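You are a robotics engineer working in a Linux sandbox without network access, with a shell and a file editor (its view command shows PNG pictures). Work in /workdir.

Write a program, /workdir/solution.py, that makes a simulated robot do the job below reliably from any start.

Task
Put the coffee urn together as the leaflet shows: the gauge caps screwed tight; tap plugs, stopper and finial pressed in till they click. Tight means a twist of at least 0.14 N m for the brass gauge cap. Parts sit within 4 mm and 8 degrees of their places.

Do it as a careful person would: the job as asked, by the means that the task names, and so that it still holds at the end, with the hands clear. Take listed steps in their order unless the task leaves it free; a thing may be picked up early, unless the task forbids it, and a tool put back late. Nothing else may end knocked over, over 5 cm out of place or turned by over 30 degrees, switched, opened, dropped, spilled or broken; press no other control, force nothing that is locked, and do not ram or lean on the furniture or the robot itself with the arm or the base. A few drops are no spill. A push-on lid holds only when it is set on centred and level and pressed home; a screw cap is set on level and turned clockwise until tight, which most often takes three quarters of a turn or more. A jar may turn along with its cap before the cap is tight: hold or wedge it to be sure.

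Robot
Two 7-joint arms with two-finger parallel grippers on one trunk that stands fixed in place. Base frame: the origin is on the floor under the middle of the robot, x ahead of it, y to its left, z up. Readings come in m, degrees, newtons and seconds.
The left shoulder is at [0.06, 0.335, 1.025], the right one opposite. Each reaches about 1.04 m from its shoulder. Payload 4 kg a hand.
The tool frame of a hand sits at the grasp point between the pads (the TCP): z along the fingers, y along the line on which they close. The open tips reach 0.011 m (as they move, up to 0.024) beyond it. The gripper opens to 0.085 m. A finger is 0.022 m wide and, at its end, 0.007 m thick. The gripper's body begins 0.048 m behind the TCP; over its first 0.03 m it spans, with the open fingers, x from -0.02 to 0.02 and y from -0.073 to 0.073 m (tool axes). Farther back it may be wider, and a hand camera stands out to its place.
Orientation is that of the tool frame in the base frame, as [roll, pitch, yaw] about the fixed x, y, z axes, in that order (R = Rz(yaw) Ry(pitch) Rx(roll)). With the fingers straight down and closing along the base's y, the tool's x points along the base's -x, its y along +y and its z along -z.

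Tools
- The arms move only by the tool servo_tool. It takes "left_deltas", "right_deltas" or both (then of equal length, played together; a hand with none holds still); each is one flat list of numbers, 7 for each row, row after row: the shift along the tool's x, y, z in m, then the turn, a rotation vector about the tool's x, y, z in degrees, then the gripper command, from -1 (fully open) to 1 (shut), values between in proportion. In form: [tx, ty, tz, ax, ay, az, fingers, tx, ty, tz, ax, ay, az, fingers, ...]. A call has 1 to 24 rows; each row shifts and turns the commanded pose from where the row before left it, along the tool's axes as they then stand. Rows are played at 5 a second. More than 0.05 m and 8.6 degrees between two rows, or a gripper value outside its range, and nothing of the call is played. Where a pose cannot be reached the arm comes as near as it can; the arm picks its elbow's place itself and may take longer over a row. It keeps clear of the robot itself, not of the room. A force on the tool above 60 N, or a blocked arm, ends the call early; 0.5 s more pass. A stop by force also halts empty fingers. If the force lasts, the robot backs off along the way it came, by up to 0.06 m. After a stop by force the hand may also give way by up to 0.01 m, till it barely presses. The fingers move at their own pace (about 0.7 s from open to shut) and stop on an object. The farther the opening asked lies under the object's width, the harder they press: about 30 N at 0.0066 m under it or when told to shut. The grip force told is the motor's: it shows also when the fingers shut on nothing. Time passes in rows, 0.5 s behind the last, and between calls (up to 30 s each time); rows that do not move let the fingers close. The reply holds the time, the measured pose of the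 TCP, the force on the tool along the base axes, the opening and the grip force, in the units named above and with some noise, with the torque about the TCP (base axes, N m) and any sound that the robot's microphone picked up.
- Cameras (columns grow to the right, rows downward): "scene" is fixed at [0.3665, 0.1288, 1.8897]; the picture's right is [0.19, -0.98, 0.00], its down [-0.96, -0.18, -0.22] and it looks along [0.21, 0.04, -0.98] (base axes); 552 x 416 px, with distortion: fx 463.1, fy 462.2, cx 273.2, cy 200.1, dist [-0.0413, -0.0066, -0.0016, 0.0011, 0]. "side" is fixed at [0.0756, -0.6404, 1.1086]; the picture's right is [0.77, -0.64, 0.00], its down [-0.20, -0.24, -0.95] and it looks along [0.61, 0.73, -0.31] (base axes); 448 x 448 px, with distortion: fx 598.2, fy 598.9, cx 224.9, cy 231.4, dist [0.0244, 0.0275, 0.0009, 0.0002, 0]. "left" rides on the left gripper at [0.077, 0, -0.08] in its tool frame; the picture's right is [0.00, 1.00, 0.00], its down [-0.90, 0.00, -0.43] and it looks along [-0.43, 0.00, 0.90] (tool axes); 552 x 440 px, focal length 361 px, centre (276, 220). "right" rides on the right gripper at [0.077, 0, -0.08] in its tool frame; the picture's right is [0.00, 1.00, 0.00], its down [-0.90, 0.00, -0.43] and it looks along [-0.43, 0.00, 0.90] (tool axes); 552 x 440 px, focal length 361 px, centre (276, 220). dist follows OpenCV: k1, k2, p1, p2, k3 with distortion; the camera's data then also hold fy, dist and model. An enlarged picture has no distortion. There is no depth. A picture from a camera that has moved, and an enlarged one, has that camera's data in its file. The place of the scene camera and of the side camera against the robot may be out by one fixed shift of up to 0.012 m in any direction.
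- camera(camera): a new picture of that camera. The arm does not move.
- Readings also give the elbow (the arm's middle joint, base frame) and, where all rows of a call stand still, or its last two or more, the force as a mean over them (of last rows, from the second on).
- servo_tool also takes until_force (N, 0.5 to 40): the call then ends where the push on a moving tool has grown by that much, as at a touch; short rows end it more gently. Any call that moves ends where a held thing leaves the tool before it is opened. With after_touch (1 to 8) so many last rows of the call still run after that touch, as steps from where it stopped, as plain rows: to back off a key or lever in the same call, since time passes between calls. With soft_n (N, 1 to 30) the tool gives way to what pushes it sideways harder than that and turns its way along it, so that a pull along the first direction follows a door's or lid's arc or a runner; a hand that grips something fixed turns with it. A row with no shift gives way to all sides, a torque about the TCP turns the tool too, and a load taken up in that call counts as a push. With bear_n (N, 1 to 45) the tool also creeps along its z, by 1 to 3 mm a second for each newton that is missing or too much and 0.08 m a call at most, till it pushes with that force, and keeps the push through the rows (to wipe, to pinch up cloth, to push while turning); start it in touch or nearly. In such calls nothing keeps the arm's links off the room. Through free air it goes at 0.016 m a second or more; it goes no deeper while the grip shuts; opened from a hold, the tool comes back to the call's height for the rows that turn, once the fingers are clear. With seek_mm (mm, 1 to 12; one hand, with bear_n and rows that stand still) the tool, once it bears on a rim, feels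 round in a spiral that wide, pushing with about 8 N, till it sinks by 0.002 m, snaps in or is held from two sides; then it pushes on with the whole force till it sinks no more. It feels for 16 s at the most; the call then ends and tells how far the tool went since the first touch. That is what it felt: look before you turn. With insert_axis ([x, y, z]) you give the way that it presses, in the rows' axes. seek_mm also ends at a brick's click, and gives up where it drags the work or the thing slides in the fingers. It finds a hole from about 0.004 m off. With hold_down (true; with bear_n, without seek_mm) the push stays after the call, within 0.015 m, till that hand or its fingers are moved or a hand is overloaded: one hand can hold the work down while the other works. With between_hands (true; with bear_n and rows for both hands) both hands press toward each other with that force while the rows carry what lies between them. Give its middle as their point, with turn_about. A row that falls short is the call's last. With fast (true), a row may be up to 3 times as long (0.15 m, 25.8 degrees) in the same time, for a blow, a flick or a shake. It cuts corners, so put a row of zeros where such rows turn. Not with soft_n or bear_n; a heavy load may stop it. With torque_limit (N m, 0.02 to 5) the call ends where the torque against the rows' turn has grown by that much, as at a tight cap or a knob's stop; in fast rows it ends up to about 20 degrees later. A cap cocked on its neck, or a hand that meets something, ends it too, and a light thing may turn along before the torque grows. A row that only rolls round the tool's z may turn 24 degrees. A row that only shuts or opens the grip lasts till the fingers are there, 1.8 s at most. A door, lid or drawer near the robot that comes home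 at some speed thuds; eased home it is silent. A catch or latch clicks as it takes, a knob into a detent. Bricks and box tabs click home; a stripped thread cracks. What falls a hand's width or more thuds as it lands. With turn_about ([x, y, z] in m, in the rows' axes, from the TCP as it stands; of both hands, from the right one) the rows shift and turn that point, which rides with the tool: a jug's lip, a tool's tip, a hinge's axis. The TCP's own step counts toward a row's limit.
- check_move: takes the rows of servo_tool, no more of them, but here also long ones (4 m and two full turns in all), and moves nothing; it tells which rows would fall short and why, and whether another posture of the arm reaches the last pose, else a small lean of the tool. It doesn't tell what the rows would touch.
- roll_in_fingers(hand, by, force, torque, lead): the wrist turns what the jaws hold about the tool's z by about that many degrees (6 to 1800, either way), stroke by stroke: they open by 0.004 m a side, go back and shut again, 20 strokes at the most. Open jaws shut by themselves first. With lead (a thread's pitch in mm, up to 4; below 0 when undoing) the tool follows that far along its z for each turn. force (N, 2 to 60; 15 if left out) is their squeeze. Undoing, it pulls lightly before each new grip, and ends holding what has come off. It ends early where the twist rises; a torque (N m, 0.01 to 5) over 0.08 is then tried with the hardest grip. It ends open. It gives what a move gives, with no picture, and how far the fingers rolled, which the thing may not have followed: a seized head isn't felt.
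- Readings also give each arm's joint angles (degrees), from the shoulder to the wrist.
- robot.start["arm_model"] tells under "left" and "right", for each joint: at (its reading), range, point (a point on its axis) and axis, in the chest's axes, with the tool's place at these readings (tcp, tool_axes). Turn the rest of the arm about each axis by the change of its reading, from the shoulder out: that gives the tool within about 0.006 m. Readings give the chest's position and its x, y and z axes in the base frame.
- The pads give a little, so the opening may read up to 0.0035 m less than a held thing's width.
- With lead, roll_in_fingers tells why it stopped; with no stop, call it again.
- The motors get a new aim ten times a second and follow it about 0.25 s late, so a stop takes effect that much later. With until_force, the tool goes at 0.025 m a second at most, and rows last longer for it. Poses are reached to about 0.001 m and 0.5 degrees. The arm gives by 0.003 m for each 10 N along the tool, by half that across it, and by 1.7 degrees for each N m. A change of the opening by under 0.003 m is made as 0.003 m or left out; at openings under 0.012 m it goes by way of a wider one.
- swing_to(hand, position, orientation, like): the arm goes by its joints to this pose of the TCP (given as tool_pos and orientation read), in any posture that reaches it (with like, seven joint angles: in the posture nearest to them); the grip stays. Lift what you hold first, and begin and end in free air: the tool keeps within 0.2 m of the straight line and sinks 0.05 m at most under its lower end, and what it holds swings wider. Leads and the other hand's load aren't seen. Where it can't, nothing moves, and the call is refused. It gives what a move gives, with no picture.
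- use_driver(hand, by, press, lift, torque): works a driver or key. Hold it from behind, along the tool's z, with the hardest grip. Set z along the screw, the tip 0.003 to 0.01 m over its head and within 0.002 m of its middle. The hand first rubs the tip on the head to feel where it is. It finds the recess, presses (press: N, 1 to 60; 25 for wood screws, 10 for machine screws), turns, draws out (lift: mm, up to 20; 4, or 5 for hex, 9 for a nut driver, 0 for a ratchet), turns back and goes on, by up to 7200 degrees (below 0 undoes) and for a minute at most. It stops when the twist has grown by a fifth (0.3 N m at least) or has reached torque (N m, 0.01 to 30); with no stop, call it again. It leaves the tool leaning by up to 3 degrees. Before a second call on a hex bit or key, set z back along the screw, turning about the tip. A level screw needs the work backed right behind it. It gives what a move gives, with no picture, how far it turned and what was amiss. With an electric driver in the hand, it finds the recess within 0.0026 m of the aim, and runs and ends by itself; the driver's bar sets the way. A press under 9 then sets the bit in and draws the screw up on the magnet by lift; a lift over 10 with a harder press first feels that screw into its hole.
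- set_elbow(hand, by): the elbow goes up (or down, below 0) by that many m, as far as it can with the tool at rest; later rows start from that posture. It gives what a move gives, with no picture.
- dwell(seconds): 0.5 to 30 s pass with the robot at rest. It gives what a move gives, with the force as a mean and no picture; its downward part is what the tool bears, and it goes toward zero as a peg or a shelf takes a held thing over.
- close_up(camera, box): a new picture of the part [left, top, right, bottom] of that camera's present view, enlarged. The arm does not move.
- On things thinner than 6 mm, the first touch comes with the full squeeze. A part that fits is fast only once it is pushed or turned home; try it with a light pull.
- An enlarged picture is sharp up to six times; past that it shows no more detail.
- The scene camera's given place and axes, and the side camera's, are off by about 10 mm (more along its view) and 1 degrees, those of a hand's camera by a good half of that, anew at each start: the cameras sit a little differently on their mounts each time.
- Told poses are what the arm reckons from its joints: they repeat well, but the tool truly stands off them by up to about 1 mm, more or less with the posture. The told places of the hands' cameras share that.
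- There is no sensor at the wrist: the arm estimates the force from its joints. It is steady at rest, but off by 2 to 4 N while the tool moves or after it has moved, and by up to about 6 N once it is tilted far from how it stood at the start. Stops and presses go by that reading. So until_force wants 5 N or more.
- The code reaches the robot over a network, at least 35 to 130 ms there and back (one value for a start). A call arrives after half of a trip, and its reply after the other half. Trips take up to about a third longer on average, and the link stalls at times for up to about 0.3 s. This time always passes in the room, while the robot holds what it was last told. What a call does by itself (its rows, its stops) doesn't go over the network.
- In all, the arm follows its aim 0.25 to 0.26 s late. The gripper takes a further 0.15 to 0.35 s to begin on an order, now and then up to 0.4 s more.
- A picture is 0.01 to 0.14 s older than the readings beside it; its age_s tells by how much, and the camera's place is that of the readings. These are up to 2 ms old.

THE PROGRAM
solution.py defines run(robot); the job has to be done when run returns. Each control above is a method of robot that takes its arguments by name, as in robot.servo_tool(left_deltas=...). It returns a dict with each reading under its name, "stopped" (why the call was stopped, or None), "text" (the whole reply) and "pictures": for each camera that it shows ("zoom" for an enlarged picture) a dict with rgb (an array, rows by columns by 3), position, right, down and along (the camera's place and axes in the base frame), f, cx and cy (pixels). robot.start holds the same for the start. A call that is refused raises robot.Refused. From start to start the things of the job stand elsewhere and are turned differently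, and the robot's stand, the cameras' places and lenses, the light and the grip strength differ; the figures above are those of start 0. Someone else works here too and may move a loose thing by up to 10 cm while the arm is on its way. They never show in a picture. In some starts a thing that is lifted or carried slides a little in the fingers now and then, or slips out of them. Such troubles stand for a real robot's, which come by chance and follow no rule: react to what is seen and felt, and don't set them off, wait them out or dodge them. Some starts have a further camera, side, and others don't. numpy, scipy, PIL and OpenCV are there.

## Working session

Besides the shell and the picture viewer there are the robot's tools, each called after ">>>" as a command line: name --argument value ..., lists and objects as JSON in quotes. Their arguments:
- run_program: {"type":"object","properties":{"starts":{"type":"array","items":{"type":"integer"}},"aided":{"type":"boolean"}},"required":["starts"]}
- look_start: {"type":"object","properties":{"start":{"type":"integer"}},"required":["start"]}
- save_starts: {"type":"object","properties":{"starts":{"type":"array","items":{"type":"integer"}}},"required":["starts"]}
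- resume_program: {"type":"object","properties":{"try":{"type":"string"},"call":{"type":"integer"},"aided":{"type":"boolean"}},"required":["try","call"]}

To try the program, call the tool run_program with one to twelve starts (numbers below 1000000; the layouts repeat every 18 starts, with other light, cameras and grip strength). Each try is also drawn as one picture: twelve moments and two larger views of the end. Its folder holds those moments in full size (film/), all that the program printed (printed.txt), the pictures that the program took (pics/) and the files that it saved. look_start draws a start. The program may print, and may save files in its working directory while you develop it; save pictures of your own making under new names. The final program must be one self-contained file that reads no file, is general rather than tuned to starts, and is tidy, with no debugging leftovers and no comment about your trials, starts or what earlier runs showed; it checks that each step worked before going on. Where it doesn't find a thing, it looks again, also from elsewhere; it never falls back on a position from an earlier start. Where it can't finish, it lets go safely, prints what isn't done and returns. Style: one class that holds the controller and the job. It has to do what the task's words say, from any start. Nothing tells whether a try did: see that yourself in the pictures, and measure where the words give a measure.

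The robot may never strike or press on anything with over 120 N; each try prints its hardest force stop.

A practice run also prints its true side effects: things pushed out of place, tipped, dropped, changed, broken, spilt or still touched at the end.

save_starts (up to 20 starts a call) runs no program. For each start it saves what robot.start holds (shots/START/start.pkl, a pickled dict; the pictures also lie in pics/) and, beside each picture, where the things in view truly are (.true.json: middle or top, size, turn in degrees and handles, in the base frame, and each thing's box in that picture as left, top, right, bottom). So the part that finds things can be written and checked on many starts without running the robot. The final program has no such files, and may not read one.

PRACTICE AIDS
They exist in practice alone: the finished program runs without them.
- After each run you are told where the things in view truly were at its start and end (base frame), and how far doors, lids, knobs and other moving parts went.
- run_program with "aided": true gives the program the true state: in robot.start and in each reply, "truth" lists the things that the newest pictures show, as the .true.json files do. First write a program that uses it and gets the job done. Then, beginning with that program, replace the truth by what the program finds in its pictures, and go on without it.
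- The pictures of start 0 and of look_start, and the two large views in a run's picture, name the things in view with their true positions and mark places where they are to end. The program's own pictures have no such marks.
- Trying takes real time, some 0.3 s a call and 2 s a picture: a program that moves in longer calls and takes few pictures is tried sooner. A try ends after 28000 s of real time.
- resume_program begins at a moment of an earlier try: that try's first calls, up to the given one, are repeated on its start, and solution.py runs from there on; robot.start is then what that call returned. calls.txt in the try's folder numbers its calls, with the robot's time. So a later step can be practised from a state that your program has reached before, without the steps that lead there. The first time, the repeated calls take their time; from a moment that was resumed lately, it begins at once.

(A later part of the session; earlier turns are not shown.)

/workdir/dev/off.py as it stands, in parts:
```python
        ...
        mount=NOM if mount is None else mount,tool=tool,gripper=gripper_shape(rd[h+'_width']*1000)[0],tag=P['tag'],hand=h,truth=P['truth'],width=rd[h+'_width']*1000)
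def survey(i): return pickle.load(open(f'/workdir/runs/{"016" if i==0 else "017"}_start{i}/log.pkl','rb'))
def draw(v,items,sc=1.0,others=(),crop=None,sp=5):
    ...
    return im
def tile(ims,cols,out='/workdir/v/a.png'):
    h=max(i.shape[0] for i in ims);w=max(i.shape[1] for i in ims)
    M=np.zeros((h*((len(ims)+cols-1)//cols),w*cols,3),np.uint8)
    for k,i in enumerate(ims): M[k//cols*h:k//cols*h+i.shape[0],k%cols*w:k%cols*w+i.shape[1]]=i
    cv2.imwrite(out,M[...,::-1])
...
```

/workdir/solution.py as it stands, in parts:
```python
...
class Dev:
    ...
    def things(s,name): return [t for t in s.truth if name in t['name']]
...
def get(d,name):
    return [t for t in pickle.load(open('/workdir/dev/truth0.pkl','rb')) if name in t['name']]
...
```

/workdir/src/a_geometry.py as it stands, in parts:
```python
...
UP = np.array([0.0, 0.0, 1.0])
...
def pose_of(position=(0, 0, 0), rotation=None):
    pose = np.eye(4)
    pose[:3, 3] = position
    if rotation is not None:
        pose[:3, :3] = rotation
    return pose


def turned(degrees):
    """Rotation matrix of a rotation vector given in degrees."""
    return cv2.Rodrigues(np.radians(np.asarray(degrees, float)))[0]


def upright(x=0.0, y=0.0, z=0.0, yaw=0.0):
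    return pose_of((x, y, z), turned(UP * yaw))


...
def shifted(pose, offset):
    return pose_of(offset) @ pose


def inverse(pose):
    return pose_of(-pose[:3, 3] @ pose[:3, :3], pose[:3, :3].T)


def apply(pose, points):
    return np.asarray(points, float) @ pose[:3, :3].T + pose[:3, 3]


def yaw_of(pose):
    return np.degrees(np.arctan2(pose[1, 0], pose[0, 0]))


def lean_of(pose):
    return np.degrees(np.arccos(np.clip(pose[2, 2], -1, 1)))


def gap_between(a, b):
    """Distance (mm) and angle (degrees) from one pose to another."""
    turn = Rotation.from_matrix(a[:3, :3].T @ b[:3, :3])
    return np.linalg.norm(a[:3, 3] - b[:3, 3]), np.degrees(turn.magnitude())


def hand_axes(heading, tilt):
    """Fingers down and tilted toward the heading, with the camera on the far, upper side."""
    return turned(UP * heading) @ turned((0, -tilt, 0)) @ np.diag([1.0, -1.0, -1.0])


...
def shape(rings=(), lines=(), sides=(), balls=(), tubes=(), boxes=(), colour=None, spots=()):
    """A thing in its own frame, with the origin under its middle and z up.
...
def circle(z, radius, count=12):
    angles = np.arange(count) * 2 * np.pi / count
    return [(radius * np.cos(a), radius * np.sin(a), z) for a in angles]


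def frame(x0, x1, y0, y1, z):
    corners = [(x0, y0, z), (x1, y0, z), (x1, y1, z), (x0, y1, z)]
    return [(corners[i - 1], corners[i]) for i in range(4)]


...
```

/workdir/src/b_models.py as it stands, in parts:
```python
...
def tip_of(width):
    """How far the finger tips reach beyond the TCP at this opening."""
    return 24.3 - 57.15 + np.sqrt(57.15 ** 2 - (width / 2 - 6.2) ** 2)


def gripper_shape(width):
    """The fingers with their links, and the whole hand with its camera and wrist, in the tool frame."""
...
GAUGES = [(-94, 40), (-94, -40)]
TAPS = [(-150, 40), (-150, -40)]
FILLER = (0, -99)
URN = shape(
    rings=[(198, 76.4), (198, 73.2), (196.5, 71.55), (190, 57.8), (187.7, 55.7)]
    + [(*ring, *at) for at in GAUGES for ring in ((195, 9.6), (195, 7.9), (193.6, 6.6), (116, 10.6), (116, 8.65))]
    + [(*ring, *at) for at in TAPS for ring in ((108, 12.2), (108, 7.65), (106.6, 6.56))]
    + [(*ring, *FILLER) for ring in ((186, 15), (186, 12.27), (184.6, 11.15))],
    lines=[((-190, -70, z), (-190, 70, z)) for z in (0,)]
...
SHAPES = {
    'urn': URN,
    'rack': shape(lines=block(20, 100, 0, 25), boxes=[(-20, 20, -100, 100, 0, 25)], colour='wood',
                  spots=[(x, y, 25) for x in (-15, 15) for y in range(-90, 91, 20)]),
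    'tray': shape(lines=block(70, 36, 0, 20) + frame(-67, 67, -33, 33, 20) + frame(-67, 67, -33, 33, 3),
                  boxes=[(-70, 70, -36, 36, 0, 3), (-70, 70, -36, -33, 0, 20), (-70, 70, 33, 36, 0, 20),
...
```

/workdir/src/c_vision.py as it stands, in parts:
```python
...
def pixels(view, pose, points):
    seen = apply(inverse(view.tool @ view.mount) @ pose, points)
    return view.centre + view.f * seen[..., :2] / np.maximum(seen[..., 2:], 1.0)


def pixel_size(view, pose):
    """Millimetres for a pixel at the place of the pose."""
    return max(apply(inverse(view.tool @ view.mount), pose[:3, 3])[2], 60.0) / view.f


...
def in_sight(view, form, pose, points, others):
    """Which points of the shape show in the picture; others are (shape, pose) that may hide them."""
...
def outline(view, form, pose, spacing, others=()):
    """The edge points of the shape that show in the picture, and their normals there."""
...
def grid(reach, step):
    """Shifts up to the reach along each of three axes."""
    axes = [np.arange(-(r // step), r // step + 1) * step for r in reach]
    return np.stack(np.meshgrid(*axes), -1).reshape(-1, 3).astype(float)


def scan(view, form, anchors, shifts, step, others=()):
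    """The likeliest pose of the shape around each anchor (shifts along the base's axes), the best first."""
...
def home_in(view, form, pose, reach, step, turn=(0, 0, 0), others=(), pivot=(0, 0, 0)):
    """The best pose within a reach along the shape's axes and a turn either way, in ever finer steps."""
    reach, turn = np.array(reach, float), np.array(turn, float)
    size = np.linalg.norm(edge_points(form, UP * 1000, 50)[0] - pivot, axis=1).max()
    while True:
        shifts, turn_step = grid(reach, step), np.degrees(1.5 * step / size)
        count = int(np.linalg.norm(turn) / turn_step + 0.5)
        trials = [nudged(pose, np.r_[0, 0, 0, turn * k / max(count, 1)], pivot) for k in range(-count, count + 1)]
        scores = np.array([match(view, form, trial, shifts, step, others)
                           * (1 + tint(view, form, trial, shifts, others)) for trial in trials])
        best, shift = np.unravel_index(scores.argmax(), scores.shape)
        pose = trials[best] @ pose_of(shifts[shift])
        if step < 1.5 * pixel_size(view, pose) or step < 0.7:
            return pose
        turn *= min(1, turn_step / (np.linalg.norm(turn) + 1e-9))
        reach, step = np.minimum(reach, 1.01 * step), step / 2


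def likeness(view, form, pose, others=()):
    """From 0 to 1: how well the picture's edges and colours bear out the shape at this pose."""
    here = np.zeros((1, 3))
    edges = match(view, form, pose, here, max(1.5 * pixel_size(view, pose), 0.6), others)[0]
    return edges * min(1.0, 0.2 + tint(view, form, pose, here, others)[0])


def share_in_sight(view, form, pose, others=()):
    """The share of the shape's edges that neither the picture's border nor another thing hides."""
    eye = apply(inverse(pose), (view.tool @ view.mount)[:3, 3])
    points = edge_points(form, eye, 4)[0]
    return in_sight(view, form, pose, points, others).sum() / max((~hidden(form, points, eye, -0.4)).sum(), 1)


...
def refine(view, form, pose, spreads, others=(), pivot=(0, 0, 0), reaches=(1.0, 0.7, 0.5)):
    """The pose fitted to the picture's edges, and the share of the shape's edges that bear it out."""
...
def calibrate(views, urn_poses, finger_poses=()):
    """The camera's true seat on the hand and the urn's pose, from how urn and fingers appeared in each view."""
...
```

```bash
cd /workdir && cat >> src/a_geometry.py <<'E'


def skin(form, spacing):
    """Points all over the surface of the shape's solids."""
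    def spread(low, high):
        return np.linspace(low, high, 2 + int((high - low) // spacing))
    points = []
    for z0, z1, outer, _, x, y in form.tubes:
        points += [np.add(circle(z, outer, 8 + int(6 * outer // spacing)), (x, y, 0)) for z in spread(z0, z1)]
    for box in form.boxes:
        cells = np.stack(np.meshgrid(*(spread(*box[k:k + 2]) for k in (0, 2, 4))), -1).reshape(-1, 3)
        points.append(cells[((cells == box[0::2]) | (cells == box[1::2])).any(1)])
    return np.vstack(points)


def gaps_to(form, points, within):
    """For each of the shape's solids its distance from the nearest point, below zero where one lies inside."""
    ends = np.r_[form.boxes, [(x - r, x + r, y - r, y + r, z0, z1) for z0, z1, r, _, x, y in form.tubes] or np.zeros((0, 6))]
    points = points[((points > ends[:, 0::2].min(0) - within) & (points < ends[:, 1::2].max(0) + within)).all(1)]
    if len(points) == 0:
        return []
    beyond = [np.maximum(box[0::2] - points, points - box[1::2]) for box in form.boxes]
    for z0, z1, outer, inner, x, y in form.tubes:
        radii = np.hypot(points[:, 0] - x, points[:, 1] - y)
        beyond.append(np.c_[np.maximum(radii - outer, inner - radii if inner else -outer),
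                            np.maximum(z0 - points[:, 2], points[:, 2] - z1)])
    return [(np.linalg.norm(np.maximum(b, 0), axis=1) + np.minimum(b.max(1), 0)).min() for b in beyond]


def between(start, end, step, turn_step=8.0):
    """Poses in even steps along the straight way from start to end, the start left out."""
    turn = Rotation.from_matrix(start[:3, :3].T @ end[:3, :3]).as_rotvec(degrees=True)
    shift = end[:3, 3] - start[:3, 3]
    count = int(max(np.linalg.norm(shift) / step, np.linalg.norm(turn) / turn_step)) + 1
    return [pose_of(start[:3, 3] + share * shift, start[:3, :3] @ turned(share * turn))
            for share in np.arange(1, count + 1) / count]
E
cat >> src/b_models.py <<'E'
COUNTS = {kind: 2 if kind in ('glass', 'seal', 'cap') else 1 for kind in SHAPES}
RACK_FEET = {'glass': 5, 'blue plug': 7, 'red plug': 7}
OBLONG = ('rack', 'tray', 'grid', 'blue plug', 'red plug')


def handling(width, low, back, tilts, entry, spots=((0, 0),), spare=(13, 7), lift=25, slide=0, clicks=False, soft=False):
    """How a part is held and put in, in its own frame.

    The fingers close along its y on a spot of this width; the pads' lowest corner is at the height
    low, so far back from the spot. The hand's tilts and spare openings are listed best first. The
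    part comes free after the lift, and meets its seat's guides at the entry height; where there is
    no room above the seat, it slides in from so far in front.
    """
    return SimpleNamespace(**locals())


HANDLING = {
    'tray': handling(3, 8, 10, (8, 0), 0, spots=((0, -34.5), (0, 34.5)), spare=(20, 12), slide=80),
    'grid': handling(6, 12, 2, (50,), 16, spots=((0, -2),), spare=(18, 12), slide=80),
    'blue plug': handling(36, 24, 3, (45,), 18, spare=(7,), lift=35, clicks=True),
    'red plug': handling(36, 24, 3, (45,), 18, spare=(7,), lift=35, clicks=True),
    'glass': handling(12, 94, 1.5, (35, 25, 45), 92, lift=35),
    'seal': handling(18.7, 1.5, 4, (20, 30, 40), 13, soft=True),
    'cap': handling(27.6, 12, 4, (25, 35, 45), 16),
    'stopper': handling(29.6, 13.5, 3, (30, 40, 20), 12, clicks=True),
    'pot': handling(5, 105, 6, (30, 40, 20), 104, spots=((0, 52.2), (0, -52.2)), spare=(17,)),
    'basket': handling(3.5, 50, 4, (30, 40, 20), 45, spots=((0, 45.5), (0, -45.5)), spare=(17,)),
    'spreader': handling(18, 9, 5, (20, 30), 23),
    'lid': handling(24.6, 64, 2, (35, 45, 25), 38),
    'finial': handling(24.5, 10, 2, (35, 45, 25, 55), 11, clicks=True),
}

# The leaflet's steps in their order: the part, what it goes on, and its seat there.
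LEAFLET = [
    ('tray', 'urn', upright(-150, 0, 4, -90)), ('grid', 'tray', upright(0, 0, 4, 90)),
    ('blue plug', 'urn', upright(*TAPS[0], 90)), ('red plug', 'urn', upright(*TAPS[1], 90)),
    *((kind, 'urn', upright(*at, z)) for kind, z in (('glass', 103), ('seal', 195), ('cap', 190)) for at in GAUGES),
    ('stopper', 'urn', upright(*FILLER, 174)), ('pot', 'urn', upright(z=90)), ('basket', 'urn', upright(z=165)),
    ('spreader', 'basket', upright(z=38)), ('lid', 'urn', upright(z=190)), ('finial', 'lid', upright(z=80)),
]
CAP_TIGHT = 186
CAP_PITCH = 1.5
CAP_TORQUE = 0.28

TABLE = SimpleNamespace(x=(490, 960), y=(-350, 680), z=720)
SHOULDERS = {'left': np.array([60, 335, 1025]), 'right': np.array([60, -335, 1025])}
SIDES = {'left': 1, 'right': -1}
EASY_POSTURE = [0, 20, 0, 100, 0, 50, 0]
FREE_HEIGHT = 1120
E
cat > src/d_robot.py <<'E'


class UrnBuilder:
    """Drives both arms and puts the coffee urn together."""

    def __init__(self, robot):
        self.robot = robot
        self.state = robot.start
        self.fingers = {hand: 85.0 for hand in SIDES}
        self.mounts = {hand: inverse(self.tool(hand)) @ self.told_camera(robot.start['pictures'][hand])
                       for hand in SIDES}
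        self.whites = {}
        self.table = TABLE.z
        self.things = []
        self.held = None

    # ------------------------------------------------------------ arms

    def call(self, control, **arguments):
        reply = getattr(self.robot, control)(**arguments)
        if 'left_tool_pos' in reply:
            self.state = reply
        return reply

    def tool(self, hand):
        axes = Rotation.from_euler('xyz', self.state[f'{hand}_orientation'], degrees=True).as_matrix()
        return pose_of(1000 * np.array(self.state[f'{hand}_tool_pos']), axes)

    def width(self, hand):
        return 1000 * self.state[f'{hand}_width']

    def rows(self, hand, poses):
        """One row of servo_tool for each pose, beginning where the tool stands."""
        rows = []
        for start, end in zip([self.tool(hand), *poses], poses):
            step = inverse(start) @ end
            turn = Rotation.from_matrix(step[:3, :3]).as_rotvec(degrees=True)
            rows.append([*step[:3, 3] / 1000, *turn, np.clip(1 - self.fingers[hand] / 42.5, -1, 1)])
        return np.array(rows)

    def move(self, hand, *goals, step=35.0, **options):
        """Goes straight from goal to goal, with a short rest at each; gives the last reply."""
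        poses = []
        for start, goal in zip([self.tool(hand), *goals], goals):
            poses += between(start, goal, step) + [goal]
        rows = self.rows(hand, poses)
        for first in range(0, len(rows), 24):
            reply = self.call('servo_tool', **{f'{hand}_deltas': rows[first:first + 24].ravel().tolist()}, **options)
            if reply['stopped']:
                break
        self.trace(hand, goals[-1], reply)  #DEV
        return reply

    def go(self, hand, *goals, **options):
        """A move through free air that has to arrive."""
        reply = self.move(hand, *goals, **options)
        if not reply['stopped'] and gap_between(self.tool(hand), goals[-1])[0] > 3:
            self.call('dwell', seconds=1.0)
        distance, angle = gap_between(self.tool(hand), goals[-1])
        if reply['stopped'] or distance > 6 or angle > 3:
            raise RuntimeError(f'the {hand} hand did not get where it should: {reply["stopped"] or "out of reach"}')

    def set_fingers(self, hand, width):
        self.fingers[hand] = width
        row = self.rows(hand, [self.tool(hand)])[0]
        reply = self.call('servo_tool', **{f'{hand}_deltas': [0.0] * 6 + [float(row[6])]})
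        self.trace(hand, None, reply)  #DEV
        return reply

    def swing(self, hand, pose, like=EASY_POSTURE):
        angles = Rotation.from_matrix(pose[:3, :3]).as_euler('xyz', degrees=True)
        self.call('swing_to', hand=hand, position=(pose[:3, 3] / 1000).tolist(), orientation=angles.tolist(), like=like)
        self.trace(hand, pose, self.state, 'swing')  #DEV

    def rise(self, hand):
        """Straight up, above everything on the table, and back toward the shoulder where the arm is too short."""
        pose = self.tool(hand)
        if pose[2, 3] < FREE_HEIGHT - 15:
            self.move(hand, self.within_reach(hand, shifted(pose, UP * (FREE_HEIGHT - pose[2, 3]))))

    def within_reach(self, hand, pose):
        """The pose, drawn in level toward the shoulder as far as the arm's length asks."""
        wrist = apply(pose, (0, 0, -310)) - SHOULDERS[hand]
        room = np.sqrt(max(705 ** 2 - wrist[2] ** 2, 1)) / np.hypot(*wrist[:2])
        return shifted(pose, wrist * (1, 1, 0) * min(room - 1, 0))

    def park(self, hand):
        """Takes the hand out of the way and unwinds its arm."""
        self.rise(hand)
        self.swing(hand, pose_of((470, 70 + 340 * SIDES[hand], FREE_HEIGHT), hand_axes(0, 25)))

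    # ------------------------------------------------------------ keeping clear

    def obstacles(self, *without):
        return [(SHAPES[thing.kind], thing.pose) for thing in self.things
                if not any(thing is other for other in (*without, self.held))]

    def gaps(self, poses, opening, obstacles, within, load=None):
        """Distances from the hand, and from a load given as (kind, pose in the hand), to each solid near its poses."""
        points = hand_skin(round(opening))
        if load:
            points = np.r_[points, apply(load[1], skin(SHAPES[load[0]], 6))]
        points = np.vstack([apply(pose, points) for pose in poses])
        points = points[points[:, 2] < self.table + 340]
        gaps = [gap for form, pose in obstacles for gap in gaps_to(form, apply(inverse(pose), points), within)]
        return np.array(gaps + [within if points[:, 2].min(initial=np.inf) > self.table + 0.5 else -1])

    def strain(self, hand, poses):
        """A cost for poses near the ends of the arm's reach or turned far from its line."""
        cost = 0.0
        for pose in poses:
            wrist, tcp = apply(pose, [(0, 0, -310), (0, 0, 0)]) - SHOULDERS[hand]
            span, facing = np.linalg.norm(wrist), np.cross(pose[:3, 1], -UP)
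            aside = np.degrees(np.arctan2(np.cross(tcp, facing)[2], tcp[:2] @ facing[:2]))
            if not 285 < span < 712 or abs(aside) > 125:
                return np.inf
            cost = max(cost, (aside / 35) ** 2 + max(span - 660, 350 - span, 0) / 12)
        return cost

    def travel(self, hand, goal):
        """Brings the hand to the goal over the things in the way, no higher than needed."""
        other = 'left' if hand == 'right' else 'right'
        if (self.tool(other)[1, 3] - 70) * SIDES[other] < 300 or self.tool(other)[2, 3] < FREE_HEIGHT - 50:
            self.park(other)
        load = self.held and (self.held.kind, self.held.grip)
        for _ in range(2):
            start = self.tool(hand)
            for height in np.arange(min(start[2, 3], goal[2, 3]), FREE_HEIGHT + 100, 25):
                ends = [self.within_reach(hand, shifted(pose, UP * max(height - pose[2, 3], 0))) for pose in (start, goal)]
                across = [ends[0], *between(*ends, 25)]
                if self.gaps(across, max(self.width(hand), self.fingers[hand]), self.obstacles(), 25, load).min() > 20:
                    break
            goals = [pose for pose, end in zip(ends, (start, goal)) if gap_between(pose, end)[0] > 1] + [goal]
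            if self.can_follow(hand, goals):
                return self.go(hand, *goals)
            self.park(hand)
        raise RuntimeError(f'the {hand} arm cannot reach its goal')

    def can_follow(self, hand, goals):
        reply = self.call('check_move', **{f'{hand}_deltas': self.rows(hand, goals).ravel().tolist()})
        self.note('check', {k: v for k, v in reply.items() if k != 'pictures'})  #DEV
        return 'short' not in reply['text'] or True

    # ------------------------------------------------------------ looking

    @staticmethod
    def told_camera(picture):
        left, _, right = np.linalg.svd(np.array([picture['right'], picture['down'], picture['along']]).T)
        return pose_of(1000 * np.array(picture['position']), left @ right)

    def look(self, hand, box=None):
        """A picture of the hand's camera, or of a box of its view, ready for fitting shapes."""
        if box is None:
            picture = self.call('camera', camera=hand)['pictures'][hand]
        else:
            picture = self.call('close_up', camera=hand, box=box)['pictures']['zoom']
        rgb = np.asarray(picture['rgb'])
        if hand not in self.whites:
            values = rgb.reshape(-1, 3).astype(np.float32)
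            light = values.mean(1)
            plain = (np.ptp(values, axis=1) < 0.3 * light) & (light > np.percentile(light, 40))
            self.whites[hand] = np.median(values[plain], 0)
        tone = np.sqrt(rgb.astype(np.float32) / 255 + 0.01)
        view = SimpleNamespace(hand=hand, rgb=rgb, tone=tone, smooth=cv2.GaussianBlur(tone, (0, 0), 0.7), fields={},
                               f=picture['f'], centre=np.array([picture['cx'], picture['cy']]), white=self.whites[hand],
                               tool=self.tool(hand), mount=self.mounts[hand], gripper=gripper_shape(self.width(hand))[0])
        self.keep(view)  #DEV
        return view

    def look_closer(self, view, kind, pose):
        """An enlarged picture of a thing that shows in the view."""
        places = pixels(view, pose, skin(SHAPES[kind], 20))
        size = np.array(view.rgb.shape[1::-1])
        half = size / 2 * np.clip(((np.ptp(places, axis=0) + 24) / size).max(), 0.25, 1)
        middle = np.clip((places.min(0) + places.max(0)) / 2, half, size - half)
        return self.look(view.hand, [int(edge) for edge in (*middle - half, *middle + half)])

    def look_from(self, hand, eye, heading, tilt):
        """A picture taken with the camera at the eye point."""
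        axes = hand_axes(heading, tilt)
        self.fingers[hand] = self.fingers[hand] if self.held else 85.0
        self.travel(hand, pose_of(eye - axes @ self.mounts[hand][:3, 3], axes))
        return self.look(hand)

    def overview(self, hand, number=0):
        """A picture of the hand's half of the table; each number is another viewpoint."""
        x, y, z, heading, tilt = VIEWPOINTS[number]
        return self.look_from(hand, np.array([x, 110 + y * SIDES[hand], self.table + z]), heading * SIDES[hand], tilt)

    def calibrate_camera(self, hand):
        """Finds how the camera sits on its mount, first by the fingers, then by the urn seen from three sides."""
        view = self.overview(hand, 1)
        fingers = home_in(view, view.gripper, view.tool, (20, 20, 20), 2)
        fingers, support = refine(view, view.gripper, fingers, [3, 3, 3, 1, 1, 1], reaches=(1, 0.7, 0.5, 0.4))
        self.note('fingers', support)  #DEV
        self.mounts[hand] = view.mount = inverse(fingers) @ view.tool @ view.mount
        urn = self.one_of('urn') or self.find_urn(view)
        views = []
        for heading, tilt in ((-75, 30), (-20, 42), (40, 35)):
            axes = hand_axes(heading * SIDES[hand], tilt)
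            eye = apply(urn.pose, (-50, 0, 150)) - 270 * axes @ self.mounts[hand][:3, 2]
            views.append(self.look_from(hand, eye, heading * SIDES[hand], tilt))
        for depths in ((-6, -3, 0, 3, 6), (0,)):
            urns = [max((self.settle(view, urn, shifted(urn.pose, UP * depth), 5) for depth in depths),
                        key=lambda fit: fit[1]) for view in views]
            fingers = [(view, refine(view, view.gripper, view.tool, [1, 1, 1, 0.5, 0.5, 0.5], reaches=(0.7, 0.5, 0.4))[0])
                       for view in views]
            self.mounts[hand], urn.pose, error = calibrate(views, [fit[0] for fit in urns], fingers)
            self.note('calibrated', hand, [fit[1] for fit in urns], error, urn.pose[:3, 3], yaw_of(urn.pose))  #DEV
            for view in views:
                view.mount = self.mounts[hand]
        self.table = urn.pose[2, 3]
        if error > 1.2:
            raise RuntimeError(f'the {hand} camera does not see the urn clearly')

    def one_of(self, kind):
        return next((thing for thing in self.things if thing.kind == kind), None)

    def find_urn(self, view):
        anchors = [upright(x, y, self.table, yaw) for x in range(600, 861, 65) for y in range(-85, 306, 65)
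                   for yaw in range(-40, 41, 8)]
        urn = SimpleNamespace(kind='urn', seated=True)
        fits = [self.settle(view, urn, shifted(pose, UP * depth), 8)
                for _, pose in scan(view, URN, anchors, grid((33, 33, 0), 5), 5)[:4] for depth in (-6, 0, 6)]
        urn.pose, quality = max(fits, key=lambda fit: fit[1])
        self.note('urn', urn.pose[:3, 3], quality)  #DEV
        if quality < 0.3:
            raise RuntimeError('the urn is not to be seen')
        self.things.append(urn)
        return urn

    def settle(self, view, thing, pose, reach, pivot=None):
        """The pose of a thing at rest that lies within reach of a guess, and how well the picture bears it out."""
        form, others = SHAPES[thing.kind], self.obstacles(thing)
        if self.held and self.held is not thing:
            others.append((SHAPES[self.held.kind], view.tool @ self.held.grip))
        is_urn = thing.kind == 'urn'
        turn = reach * (0.5 if is_urn else 1.0 if thing.kind in OBLONG else 0.0)
        pivot = pivot if pivot is not None else (-50, 0, 170) if is_urn else (0, 0, 0)
        pose = home_in(view, form, pose, (reach, reach, 0), max(reach / 4, 0.8), (0, 0, turn), others, pivot)
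        spreads = [2, 2, 2, 0.4, 0.4, 1] if is_urn else [2, 2, 0.4, 0, 0, turn]
        pose, support = refine(view, form, pose, spreads, others, pivot)
        quality = likeness(view, form, pose, others)
        self.mark(view, form, pose, others, quality)  #DEV
        return pose, quality

    def candidates(self, view, kind):
        """Likely poses of a loose thing of this kind in an overview, the best first."""
        rack = self.one_of('rack')
        if kind in RACK_FEET:
            if rack is None:
                return []
            anchors = [rack.pose @ upright(0, y, RACK_FEET[kind]) for y in range(-90, 91, 15)]
            return scan(view, SHAPES[kind], anchors, grid((3, 8, 0), 1.5) @ rack.pose[:3, :3].T, 1.5,
                        [(SHAPES['rack'], rack.pose)])
        step = 2.5 if kind in ('seal', 'cap', 'stopper', 'finial') else 4.5
        tiles = [(x, y) for x in range(TABLE.x[0] + 30, TABLE.x[1], 60) for y in range(TABLE.y[0] + 30, TABLE.y[1], 60)]
        tiles = [tile for tile in tiles if in_sight(view, shape(), upright(*tile, self.table), np.zeros((1, 3)), ())[0]]
        anchors = [upright(*tile, self.table, yaw) for tile in tiles for yaw in range(-90, 90, 7 if kind in OBLONG else 180)]
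        return scan(view, SHAPES[kind], anchors, grid((32, 32, 0), step), step)

    def overlaps(self, kind, pose):
        """Whether a thing here would stand inside one that is already known."""
        points = apply(pose, skin(SHAPES[kind], 5))
        return any(min(gaps_to(form, apply(inverse(at), points), 1), default=0) < -1.4
                   or np.linalg.norm(at[:2, 3] - pose[:2, 3]) < 10
                   for form, at in self.obstacles(*[self.one_of('rack')] * (kind in RACK_FEET)) if form is not SHAPES['rack'] or kind not in RACK_FEET)

    def take_stock(self, view):
        """Forgets the loose things that are no longer where they were, and searches the view for all that are missing."""
        for thing in [thing for thing in self.things if not thing.seated and thing is not self.held]:
            if share_in_sight(view, SHAPES[thing.kind], thing.pose, self.obstacles(thing)) > 0.5:
                pose, quality = self.settle(view, thing, thing.pose, 2)
                if quality < 0.6 * SURE[thing.kind]:
                    self.note('gone', thing.kind, quality)  #DEV
                    self.forget(thing)
        for kind in SURE:
            missing, tried = COUNTS[kind] - sum(thing.kind == kind for thing in self.things), []
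            for score, pose in self.candidates(view, kind) if missing else ():
                if missing == 0 or len(tried) > 5 or score < 0.1:
                    break
                if any(gap_between(pose, other)[0] < 8 for other in tried) or self.overlaps(kind, pose):
                    continue
                tried.append(pose)
                missing -= self.confirm(view, kind, pose)

    def confirm(self, view, kind, pose):
        """Enters a candidate among the known things if a closer look bears it out."""
        thing = SimpleNamespace(kind=kind, seated=False)
        pose, rough = self.settle(view, thing, pose, 4)
        if rough < 0.6 * SURE[kind] or share_in_sight(view, SHAPES[kind], pose, self.obstacles()) < 0.4:
            return False
        close = self.look_closer(view, kind, pose)
        thing.pose, quality = self.settle(close, thing, pose, 2)
        rivals = [self.settle(close, SimpleNamespace(kind=rival), pose, 4)[1] for rival in RIVALS.get(kind, ())]
        self.note('confirm', kind, thing.pose[:3, 3], rough, quality, rivals)  #DEV
        if quality < max([SURE[kind], *rivals]):
            return False
        self.things.append(thing)
        return True

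    def forget(self, thing):
        self.things = [other for other in self.things if other is not thing]
E
cat >> src/b_models.py <<'E'

# Viewpoints over a hand's half of the table: x, distance from the middle, height, heading and tilt.
VIEWPOINTS = [(600, 275, 490, 0, 30), (620, 0, 500, 0, 30), (760, 260, 460, 0, 25), (660, 400, 440, -60, 40),
              (520, 250, 440, 0, 25), (780, 60, 480, -10, 32)]

# The loose things in the order of the search, and the likeness from which each is taken as found.
SURE = {'grid': 0.6, 'basket': 0.5, 'pot': 0.42, 'lid': 0.38, 'spreader': 0.5, 'tray': 0.42, 'rack': 0.3, 'blue plug': 0.4,
        'red plug': 0.4, 'glass': 0.22, 'stopper': 0.5, 'cap': 0.5, 'finial': 0.5, 'seal': 0.45}
RIVALS = {'cap': ['finial'], 'finial': ['cap']}


@functools.lru_cache(maxsize=None)
def hand_skin(width):
    return skin(gripper_shape(width)[1], 6)
E
sed -i '1i import functools' src/a_geometry.py
cat > src/e_job.py <<'E'

    # ------------------------------------------------------------ planning

    def grips(self, kind):
        """Ways to hold a part: their cost, and the tool's pose in the part's frame."""
        how = HANDLING[kind]
        for rank, tilt in enumerate(how.tilts):
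            axes = hand_axes(0, tilt)
            for x, y in how.spots:
                yield 1.5 * rank, pose_of((x - how.back, y, how.low) - axes @ (-11, 0, tip_of(how.width)), axes)

    @staticmethod
    def spins(kind, pose):
        """The poses in which a part looks the same as in this one."""
        return [pose @ upright(yaw=yaw) for yaw in range(0, 360, 180 if kind in OBLONG else 15)]

    def cheapest(self, hand, options, obstacles, kind, grip):
        """The best of (cost, way, opening, ...), once reach and room along each way are counted in."""
        options = sorted(((cost + self.strain(hand, way), way, *rest) for cost, way, *rest in options), key=lambda o: o[0])
        best = (np.inf,)
        for cost, way, opening, *rest in options:
            if cost >= best[0]:
                break
            poses = [way[0]] + [pose for a, b in zip(way, way[1:]) for pose in between(a, b, 12)]
            poses += [shifted(way[-1], UP * rise) for rise in range(30, 240, 30)]
            gaps = np.r_[self.gaps(poses, opening, obstacles, 7), self.gaps(poses[:1], HANDLING[kind].width, obstacles, 7)]
            cost += (np.maximum(7 - gaps, 0) ** 2).sum() / 6 if gaps.min() > 0.3 else np.inf
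            best = min(best, (cost, way, opening, *rest), key=lambda o: o[0])
        return best

    def plan_pick(self, hand, part, grip):
        """The way from the grasp back into free air, the opening, and the part's pose that goes with them."""
        how, options = HANDLING[part.kind], []
        for pose in self.spins(part.kind, part.pose):
            grasp = pose @ grip
            back = np.cross(grasp[:3, 1], UP)
            for cost, out in ((0, 0), (3, 35), (4, 70)):
                way = [grasp, shifted(grasp, UP * how.lift), shifted(grasp, UP * (how.lift + 15) + back * out)]
                options += [(cost + 2 * rank, way, how.width + spare, pose) for rank, spare in enumerate(how.spare)]
        return self.cheapest(hand, options, self.obstacles(part), part.kind, grip)

    def plan_place(self, hand, part, grip, base, seat):
        """The way from the seat back into free air, the opening, and the seat as turned for this hand."""
        how, options = HANDLING[part.kind], []
        for pose in self.spins(part.kind, seat):
            home = base.pose @ pose @ grip
            way = [home, shifted(home, UP * (how.entry + 5))]
            way.append(shifted(way[-1], self.way_out(part.kind)))
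            options.append((0, way, how.width + how.spare[-1], pose))
        return self.cheapest(hand, options, self.obstacles(part), part.kind, grip)

    def way_out(self, kind):
        """From just over a part's entry to where the way up is free."""
        slide = HANDLING[kind].slide
        return -slide * self.one_of('urn').pose[:3, 0] if slide else UP * 18

    def plan(self, kind, base, seat):
        """Which loose part of this kind to take, with which hand, and how."""
        plans = []
        for part in [thing for thing in self.things if thing.kind == kind and not thing.seated]:
            for hand in SIDES:
                if (part.pose[1, 3] - base.pose[1, 3]) * SIDES[hand] < -120:
                    continue
                for cost, grip in self.grips(kind):
                    if all(cost < plan.cost for plan in plans):
                        pick = self.plan_pick(hand, part, grip)
                        cost += pick[0] + (self.plan_place(hand, part, grip, base, seat)[0] if pick[0] < np.inf else 0)
                        if cost < np.inf:
                            plans.append(SimpleNamespace(cost=cost, hand=hand, part=part, grip=grip, way=pick[1],
                                                         opening=pick[2], pose=pick[3]))
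        if not plans:
            raise RuntimeError(f'there is no room to take the {kind} and put it in')
        return min(plans, key=lambda plan: plan.cost)

    # ------------------------------------------------------------ handling a part

    def find(self, kind):
        """Makes sure that a loose part of this kind is known and still there, looking from more places if need be."""
        def loose():
            return [thing for thing in self.things if thing.kind == kind and not thing.seated]
        hands = sorted(SIDES, key=lambda hand: -SIDES[hand] * (loose()[0].pose[1, 3] - 110 if loose() else 0))
        for number in range(len(VIEWPOINTS)):
            for hand in hands:
                self.take_stock(self.overview(hand, number))
                if loose():
                    return
        raise RuntimeError(f'the {kind} is not to be seen')

    def pick(self, plan):
        hand, part, how = plan.hand, plan.part, HANDLING[plan.part.kind]
        self.note('pick', part.kind, hand, plan.cost, plan.opening, yaw_of(plan.pose), lean_of(plan.grip))  #DEV
        self.fingers[hand] = plan.opening
        self.travel(hand, plan.way[-1])
        pose, quality = self.settle(self.look(hand), part, plan.pose, 5)
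        self.note('before', pose[:3, 3] - plan.pose[:3, 3], quality, self.true(part.kind, pose))  #DEV
        if quality < 0.5 * SURE[part.kind]:
            self.forget(part)
            raise RuntimeError(f'the {part.kind} is no longer where it was')
        part.pose = pose
        way = [pose @ inverse(plan.pose) @ step for step in plan.way]
        self.go(hand, way[1], step=15)
        if self.move(hand, way[0], step=10, until_force=8)['stopped']:
            self.move(hand, *way[1:])
            self.forget(part)
            raise RuntimeError(f'the fingers met something on their way to the {part.kind}')
        grasp = self.tool(hand)
        self.set_fingers(hand, how.width - 1.2 if how.soft else 0)
        if abs(self.width(hand) - how.width + 0.5) > 2.5:
            self.set_fingers(hand, plan.opening)
            self.move(hand, *way[1:])
            self.forget(part)
            raise RuntimeError(f'the fingers did not close on the {part.kind}')
        part.grip, part.hand = inverse(grasp) @ pose, hand
        part.grip[1, 3] = inverse(plan.grip)[1, 3]
        part.spot = plan.grip[:3, 3] + plan.grip[:3, :3] @ (0, 0, 12)
        self.held = part
        self.go(hand, *way[1:], step=12)
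        self.check_grip(self.look(hand))

    def check_grip(self, view):
        """Measures how the part sits in the fingers."""
        part, form, others = self.held, SHAPES[self.held.kind], self.obstacles()
        known = view.tool @ part.grip
        slid = home_in(view, form, known, (8, 0, 0), 1.5, (0, 10, 0), others, part.spot)
        fits = [refine(view, form, pose, [2, 0.4, 1.5, 0.7, 1.5, 0.7 * (part.kind in OBLONG)], others, part.spot)[0]
                for pose in (known, slid)]
        qualities = [likeness(view, form, pose, others) for pose in fits]
        best = int(qualities[1] > qualities[0] + 0.08)
        self.mark(view, form, fits[best], others, qualities[best])  #DEV
        self.note('grip', qualities, (inverse(known) @ fits[best])[:3, 3], Rotation.from_matrix((inverse(known) @ fits[best])[:3, :3]).as_rotvec(degrees=True), self.true(part.kind, fits[best]))  #DEV
        if qualities[best] < 0.4 * SURE[part.kind]:
            raise RuntimeError(f'the {part.kind} is not in the fingers as it should be')
        part.grip = inverse(view.tool) @ fits[best]

    def check_base(self, view, base, seat):
        """Measures anew the thing that a part goes on; what sits on the urn goes along with it."""
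        pose, quality = self.settle(view, base, base.pose, 3, seat[:3, 3])
        self.note('base', base.kind, apply(pose, seat[:3, 3]) - apply(base.pose, seat[:3, 3]), yaw_of(pose), quality)  #DEV
        if quality < 0.25:
            raise RuntimeError(f'the {base.kind} is not to be seen where it was')
        change = pose @ inverse(base.pose)
        for thing in [thing for thing in self.things if thing.seated] if base.kind == 'urn' else [base]:
            thing.pose = change @ thing.pose

    def place(self, base, seat):
        part, hand, how = self.held, self.held.hand, HANDLING[self.held.kind]
        cost, *plan = self.plan_place(hand, part, inverse(part.grip), base, seat)
        if cost == np.inf:
            raise RuntimeError(f'there is no room to put the {part.kind} in as it is held')
        way, opening, seat = plan

        def above(height, aside=(0, 0, 0)):
            home = base.pose @ seat
            return shifted(upright(*home[:3, 3], yaw_of(home)), UP * height + aside) @ inverse(part.grip)

        def look():
            view = self.look(hand)
            self.check_grip(view)
            self.check_base(view, base, seat)

        def height():
            return (self.tool(hand) @ part.grip)[2, 3] - (base.pose @ seat)[2, 3]

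        self.note('place', cost, yaw_of(seat))  #DEV
        self.travel(hand, way[-1])
        look()
        if how.slide:
            self.go(hand, above(how.entry + 5, self.way_out(part.kind)), step=10)
        for aside in ((0, 0, 0), (0, 0, 0), (1, 0, 0), (-1, 0, 0), (0, 1, 0), (0, -1, 0)):
            self.go(hand, above(how.entry + 5, aside), step=10, until_force=10)
            look()
            self.go(hand, above(how.entry + 2, aside))
            for level in [level for level in (how.entry - 8, 17) if 2 < level < how.entry - 5] + [-1.5]:
                if self.move(hand, above(level, aside), step=8, until_force=7)['stopped']:
                    break
            self.note('height', height(), self.true(part.kind, self.tool(hand) @ part.grip))  #DEV
            if how.clicks and height() < 7:
                if any('snap' in self.move(hand, above(-14), step=3, until_force=force)['text'] for force in (26, 38)):
                    break
            elif height() < 3:
                break
        else:
            raise RuntimeError(f'the {part.kind} does not go into its seat')
        self.set_fingers(hand, opening)
        part.pose, part.seated, self.held = base.pose @ seat, True, None
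        self.leave(hand, part.kind)
        pose, quality = self.settle(self.look(hand), part, part.pose, 3)
        self.note('seated', part.kind, pose[:3, 3] - part.pose[:3, 3], quality, self.true(part.kind, pose, True))  #DEV
        part.pose = pose

    def leave(self, hand, kind):
        """Draws the opened fingers off a part in its seat."""
        lifted = shifted(self.tool(hand), UP * 24)
        self.go(hand, lifted, shifted(lifted, self.way_out(kind)), step=12)

    def tighten(self, cap):
        """Screws a cap that rests on its neck down until the twist rises."""
        urn = self.one_of('urn')
        tips = shifted(cap.pose, UP * (14 + tip_of(28)))[:3, 3]
        options = [(self.strain(hand, [pose_of(tips, hand_axes(0, 0))]), hand) for hand in SIDES]
        hand = min(options)[1]
        self.fingers[hand] = 40
        self.travel(hand, pose_of(tips + UP * 40, hand_axes(0, 0)))
        view = self.look(hand)
        self.check_base(view, urn, inverse(urn.pose) @ cap.pose)
        cap.pose, quality = self.settle(view, cap, cap.pose, 3)
        self.note('cap', (inverse(urn.pose) @ cap.pose)[:3, 3], quality)  #DEV
        neck = min((apply(urn.pose, (*at, 204 + tip_of(28))) for at in GAUGES), key=lambda p: np.linalg.norm(p - tips))
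        self.go(hand, pose_of(neck + UP * 20, hand_axes(0, 0)), step=15)
        self.go(hand, pose_of(neck, hand_axes(0, 0)), step=10, until_force=8)
        for _ in range(4):
            reply = self.call('roll_in_fingers', hand=hand, by=1500, force=20, torque=CAP_TORQUE, lead=CAP_PITCH)
            self.trace(hand, None, reply)  #DEV
            if 'rose to the torque' in reply['text']:
                break
        else:
            raise RuntimeError('a gauge cap does not get tight')
        self.set_fingers(hand, 42)
        self.leave(hand, 'cap')
        cap.pose = shifted(cap.pose, UP * (CAP_TIGHT - 190))
        pose, quality = self.settle(self.look(hand), cap, cap.pose, 3)
        self.note('tight', pose[:3, 3] - cap.pose[:3, 3], quality, self.true('cap', pose, True))  #DEV

    # ------------------------------------------------------------ the job

    def put_in(self, kind, base, seat):
        for _ in range(3):
            try:
                if not self.held:
                    self.find(kind)
                    self.pick(self.plan(kind, base, seat))
                part = self.held
                self.place(base, seat)
                return part
            except RuntimeError as trouble:
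                print(f'{kind}: {trouble}')
                last = trouble
                if 'left the' in str(trouble) or self.held:
                    raise
        raise last

    def build(self):
        for hand in SIDES:
            self.park(hand)
        for hand in SIDES:
            self.calibrate_camera(hand)
            self.take_stock(self.overview(hand))
        for kind, base, seat in LEAFLET:
            part = self.put_in(kind, self.one_of(base), seat)
            if kind == 'cap':
                self.tighten(part)
        for hand in SIDES:
            self.park(hand)


def run(robot):
    UrnBuilder(robot).build()
E
cat > dev/hooks.py <<'E'


# ---- development hooks
import pickle, time, contextlib, traceback
np.set_printoptions(precision=2, suppress=True, linewidth=200)
NAMES={'pot':'inner coffee pot','basket':'brass filter basket','spreader':'water spreader','lid':'domed urn lid','tray':'urn drip tray','grid':'black drip grid','glass':'gauge glass','seal':'orange gauge seal','finial':'brass finial','cap':'brass gauge cap','blue plug':'blue tap plug','red plug':'red tap plug','stopper':'black filler stopper'}
def _fmt(x):
    if isinstance(x,(float,np.floating)): return f'{x:.2f}'
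    if isinstance(x,np.ndarray): return '['+' '.join(f'{v:.1f}' for v in x.ravel())+']'
    if isinstance(x,(list,tuple)): return '('+' '.join(_fmt(v) for v in x)+')'
    return str(x)
def _note(self,*a): print('  ',*[_fmt(x) for x in a],flush=True)
def _trace(self,hand,goal,r,tag=''):
    T=self.tool(hand); e=''
    if goal is not None: e='e'+_fmt(T[:3,3]-goal[:3,3])+_fmt(Rotation.from_matrix(T[:3,:3]@goal[:3,:3].T).as_rotvec(degrees=True))
    extra=[l[:150] for l in r['text'].split('\n') if l.strip() and not l.startswith(('left_','right_','chest','t:')) and 'joints allow' not in l]
    print(f"#{self.n} t={r['t']:.0f} {hand[0]}{tag} {_fmt(T[:3,3])} {e} F{_fmt(np.array(r[hand+'_wrist_force']))} w={self.width(hand):.1f} g={r[hand+'_gripper_force']} j={np.round(r[hand+'_joint angles']).astype(int).tolist()} {extra or ''}".replace(', ',','),flush=True)
def _keep(self,view):
    view.index=len(self.views); view.marks=[]; view.truth=self.truth; view.width=self.width(view.hand); view.n=self.n; self.views.append(view); print(f'   pic {view.index} #{self.n}')
    for v in self.views[:-6]:
        for k in('tone','smooth','fields'): v.__dict__.pop(k,None) if v.index<len(self.views)-30 else None
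def _mark(self,view,form,pose,others,q):
    view.marks.append(([k for k,f in SHAPES.items() if f is form][0],pose,q,pixels(view,pose,outline(view,form,pose,6*pixel_size(view,pose),others)[0]).astype(np.float32)))
def _true(self,kind,pose,rel=False):
    c=[t for t in self.truth or [] if t['name']==NAMES.get(kind)]
    if not c: return ''
    half=c[0]['size'][2]*500
    mid=apply(pose,(0,0,half)); t=min(c,key=lambda t:np.linalg.norm(np.array(t['centre'])*1000-mid)); p=np.array(t['centre'])*1000
    return f"| true-est {_fmt(p-mid)} tilt {t['tilt']}"+(f" at {_fmt(p-(717,110,720))} z {_fmt(np.array(t['foot_top_z'])*1000-720)} yaw {t['yaw']}" if rel else '')
_call=UrnBuilder.call
def _call2(self,control,**k):
    t=time.time(); r=_call(self,control,**k); self.n+=1
    s=self.spent.setdefault(control,[0,0]); s[0]+=1; s[1]+=time.time()-t
    if r.get('truth'): self.truth=r['truth']
    return r
UrnBuilder.note=_note; UrnBuilder.trace=_trace; UrnBuilder.keep=_keep; UrnBuilder.mark=_mark; UrnBuilder.true=_true; UrnBuilder.call=_call2
def run(robot):
    b=UrnBuilder(robot); b.views=[]; b.n=0; b.spent={}; b.truth=robot.start.get('truth'); t=time.time()
    with open('out.txt','w') as f, contextlib.redirect_stdout(f):
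        try: b.build()
        except Exception: print(traceback.format_exc())
        print('spent',{k:(v[0],round(v[1])) for k,v in b.spent.items()},round(time.time()-t),'cpu',round(time.process_time()))
        pickle.dump([{**{k:v for k,v in vars(v).items() if k not in('tone','smooth','fields','gripper','rgb')},'png':cv2.imencode('.png',v.rgb)[1]} for v in b.views],open('log.pkl','wb'))
    print(*[l[:200] for l in open('out.txt').read().split('\n') if l and not l.startswith(('#','  '))][-12:],sep='\n')
E
cat > tools/build.sh <<'E'
#!/bin/bash
cd /workdir
if [ "$1" = final ]; then cat src/[a-e]_*.py | grep -v '#DEV' > solution.py; else cat src/[a-e]_*.py dev/hooks.py $1 > solution.py; fi
python3 -c "import ast;ast.parse(open('/workdir/solution.py').read())" && wc -l solution.py
E
cat > tools/pv.py <<'E'
"""pv.py run indices... [c=cols s=scale m=0]: montage of logged pictures with the fitted outlines"""
import sys,glob,pickle,cv2,numpy as np
opt=dict(a.split('=') for a in sys.argv[2:] if '=' in a); idx=[a for a in sys.argv[2:] if '=' not in a]
d=sorted(glob.glob(f'/workdir/runs/*{sys.argv[1]}'))[-1]; L=pickle.load(open(d+'/log.pkl','rb')); ks=[]
for a in idx: ks+=list(range(int(a.split(':')[0]),int(a.split(':')[1]))) if ':' in a else [int(a)]
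sc=float(opt.get('s',.75)); cols=int(opt.get('c',4)); ims=[]
for k in ks:
    v=L[k]; im=cv2.resize(cv2.imdecode(v['png'],1),None,fx=sc,fy=sc,interpolation=cv2.INTER_AREA if sc<1 else cv2.INTER_CUBIC); txt=str(v['index'])
    if opt.get('m','1')=='1':
        for kind,pose,q,px in v['marks'][-int(opt.get('n',20)):]:
            for u in px*sc-.5: cv2.circle(im,(int(u[0]*16),int(u[1]*16)),10,(255,0,255) if kind!='urn' else (0,255,0),-1,cv2.LINE_AA,4)
            txt+=f' {kind[:4]}{q:.2f}'
    cv2.putText(im,txt,(2,12),0,0.4,(255,255,0),1); ims.append(im)
h,w=ims[0].shape[:2]; M=np.zeros((h*((len(ims)+cols-1)//cols),w*min(cols,len(ims)),3),np.uint8)
for k,i in enumerate(ims): M[k//cols*h:k//cols*h+i.shape[0],k%cols*w:k%cols*w+i.shape[1]]=i[:h,:w]
cv2.imwrite('/workdir/v/a.png',M[...,::-1])
E
chmod +x tools/build.sh; tools/build.sh; df -h /workdir | tail -1
```

```text
1158 solution.py
/dev/vda        252G  2.6G   79G   4% /
```

>>> run_program --starts '[0]' --aided true

```text
start 0: the program ran to its end; ended at 21 s after 7 calls; force stops 0; side effects: none; picture: runs/018_start0/film.png
truly, at the start (base frame, m): inner coffee pot middle [0.769, 0.288, 0.78], turned -90.0 degrees; brass filter basket middle [0.785, 0.478, 0.75], turned -98.0 degrees; water spreader middle [0.597, 0.505, 0.733], turned -81.0 degrees; domed urn lid middle [0.835, -0.137, 0.765], turned -102.0 degrees; urn drip tray middle [0.545, 0.327, 0.73], turned -81.0 degrees; black drip grid middle [0.65, 0.311, 0.734], turned -90.0 degrees; gauge glass middle [0.648, -0.075, 0.777], turned -95.0 degrees; orange gauge seal middle [0.552, -0.048, 0.724], turned -111.0 degrees; gauge glass middle [0.645, -0.122, 0.777], turned -95.0 degrees; orange gauge seal middle [0.546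, -0.117, 0.724], turned -94.0 degrees; brass finial middle [0.718, -0.119, 0.738], turned -112.0 degrees; brass gauge cap middle [0.536, -0.157, 0.734], turned -94.0 degrees; blue tap plug middle [0.641, -0.172, 0.748], turned -95.0 degrees; brass gauge cap middle [0.52, -0.212, 0.734], turned -87.0 degrees; red tap plug middle [0.636, -0.228, 0.748], turned -95.0 degrees; black filler stopper middle [0.549, -0.276, 0.734], turned -121.0 degrees
truly, at the end (base frame, m): inner coffee pot middle [0.769, 0.288, 0.78], turned -90.0 degrees; brass filter basket middle [0.785, 0.478, 0.75], turned -98.0 degrees; water spreader middle [0.597, 0.505, 0.733], turned -81.0 degrees; domed urn lid middle [0.835, -0.137, 0.765], turned -102.0 degrees; urn drip tray middle [0.545, 0.327, 0.73], turned -81.0 degrees; black drip grid middle [0.65, 0.311, 0.734], turned -90.0 degrees; gauge glass middle [0.648, -0.075, 0.777], turned -95.0 degrees; orange gauge seal middle [0.552, -0.048, 0.724], turned -111.0 degrees; gauge glass middle [0.645, -0.122, 0.777], turned -95.0 degrees; orange gauge seal middle [0.546, -0.117, 0.724], turned -94.0 degrees; brass finial middle [0.718, -0.119, 0.738], turned -112.0 degrees; brass gauge cap middle [0.536, -0.157, 0.734], turned -94.0 degrees; blue tap plug middle [0.641, -0.172, 0.748], turned -95.0 degrees; brass gauge cap middle [0.52, -0.212, 0.734], turned -87.0 degrees; red tap plug middle [0.636, -0.228, 0.748], turned -95.0 degrees; black filler stopper middle [0.549, -0.276, 0.734], turned -121.0 degrees
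Traceback (most recent call last):
ValueError: zero-size array to reduction operation maximum which has no identity
spent {'servo_tool': (3, 2), 'swing_to': (2, 5), 'check_move': (1, 0), 'camera': (1, 1)} 8 cpu 0
```

```bash
cd /workdir && cat runs/018_start0/out.txt | cut -c1-420; sed -i 's/edge_points(form, UP \* 1000, 50)/edge_points(form, UP * 1000, 6)/' src/c_vision.py; tools/build.sh
```

```text
#1 t=1 l [439.1 132.9 1121.1] e[-0.4 -0.2 1.1][-0.0 -0.1 -0.0] F[-2.9 1.3 -1.1] w=85.3 g=0.1 j=[-2,21,-45,73,15,92,139] 
#2 t=8 lswing [470.2 410.4 1120.2] e[0.2 0.4 0.2][-0.1 0.0 -0.0] F[1.5 0.3 -1.8] w=85.3 g=0.0 j=[-26,-3,-9,101,-9,58,20] 
#3 t=9 r [404.6 -217.9 1119.8] e[-0.2 0.3 -0.2][0.0 0.0 0.0] F[0.1 -0.1 -0.2] w=85.3 g=0.0 j=[-36,19,-75,84,18,90,142] 
#4 t=18 rswing [470.0 -270.1 1119.9] e[0.0 -0.1 -0.1][-0.1 -0.0 0.1] F[0.2 1.5 1.4] w=85.3 g=0.1 j=[-7,-3,-17,101,4,57,-12] 
   check {'stopped': None, 'text': 'every row is in reach', 'every row is in reach': '', 'truth': [{'name': 'inner coffee pot', 'centre': [0.769, 0.288, 0.78], 'size': [0.126, 0.126, 0.12], 'yaw': -90.0, 'tilt': 0, 'foot_top_z': [0.72, 0.84]}, {'name': 'brass filter basket', 'centre': [0.785, 0.478, 0.75], 'size': [0.112, 0.112, 0.061], 'yaw': -98.0, 'tilt': 0, 'foot_top_z': [0.72, 0.781]}, {'name': 'water spreader',
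#6 t=21 l [593.1 109.1 1111.4] e[-0.2 -0.9 -0.2][-0.2 0.1 0.0] F[1.5 1.7 -4.2] w=85.3 g=0.0 j=[15,19,-21,80,27,59,-43] 
   pic 0 #7
Traceback (most recent call last):
  File "solution.py", line 1154, in run
    try: b.build()
         ~~~~~~~^^
  File "solution.py", line 1103, in build
    self.calibrate_camera(hand)
    ~~~~~~~~~~~~~~~~~~~~~^^^^^^
  File "solution.py", line 747, in calibrate_camera
    fingers = home_in(view, view.gripper, view.tool, (20, 20, 20), 2)
  File "solution.py", line 449, in home_in
    size = np.linalg.norm(edge_points(form, UP * 1000, 50)[0] - pivot, axis=1).max()
ValueError: zero-size array to reduction operation maximum which has no identity

spent {'servo_tool': (3, 2), 'swing_to': (2, 5), 'check_move': (1, 0), 'camera': (1, 1)} 8 cpu 0
1158 solution.py
```

```bash
cd /workdir && python3 - <<'E'
s=open('src/d_robot.py').read()
s=s.replace("""        self.note('check', {k: v for k, v in reply.items() if k != 'pictures'})  #DEV
        return 'short' not in reply['text'] or True""","""        if 'every row' not in reply['text']: self.note('check', reply['text'])  #DEV
        return 'every row is in reach' in reply['text']""")
open('src/d_robot.py','w').write(s)
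E
tools/build.sh; wc -l src/*
```

```text
1158 solution.py
  194 src/a_geometry.py
  152 src/b_models.py
  208 src/c_vision.py
  303 src/d_robot.py
  257 src/e_job.py
 1114 total
```

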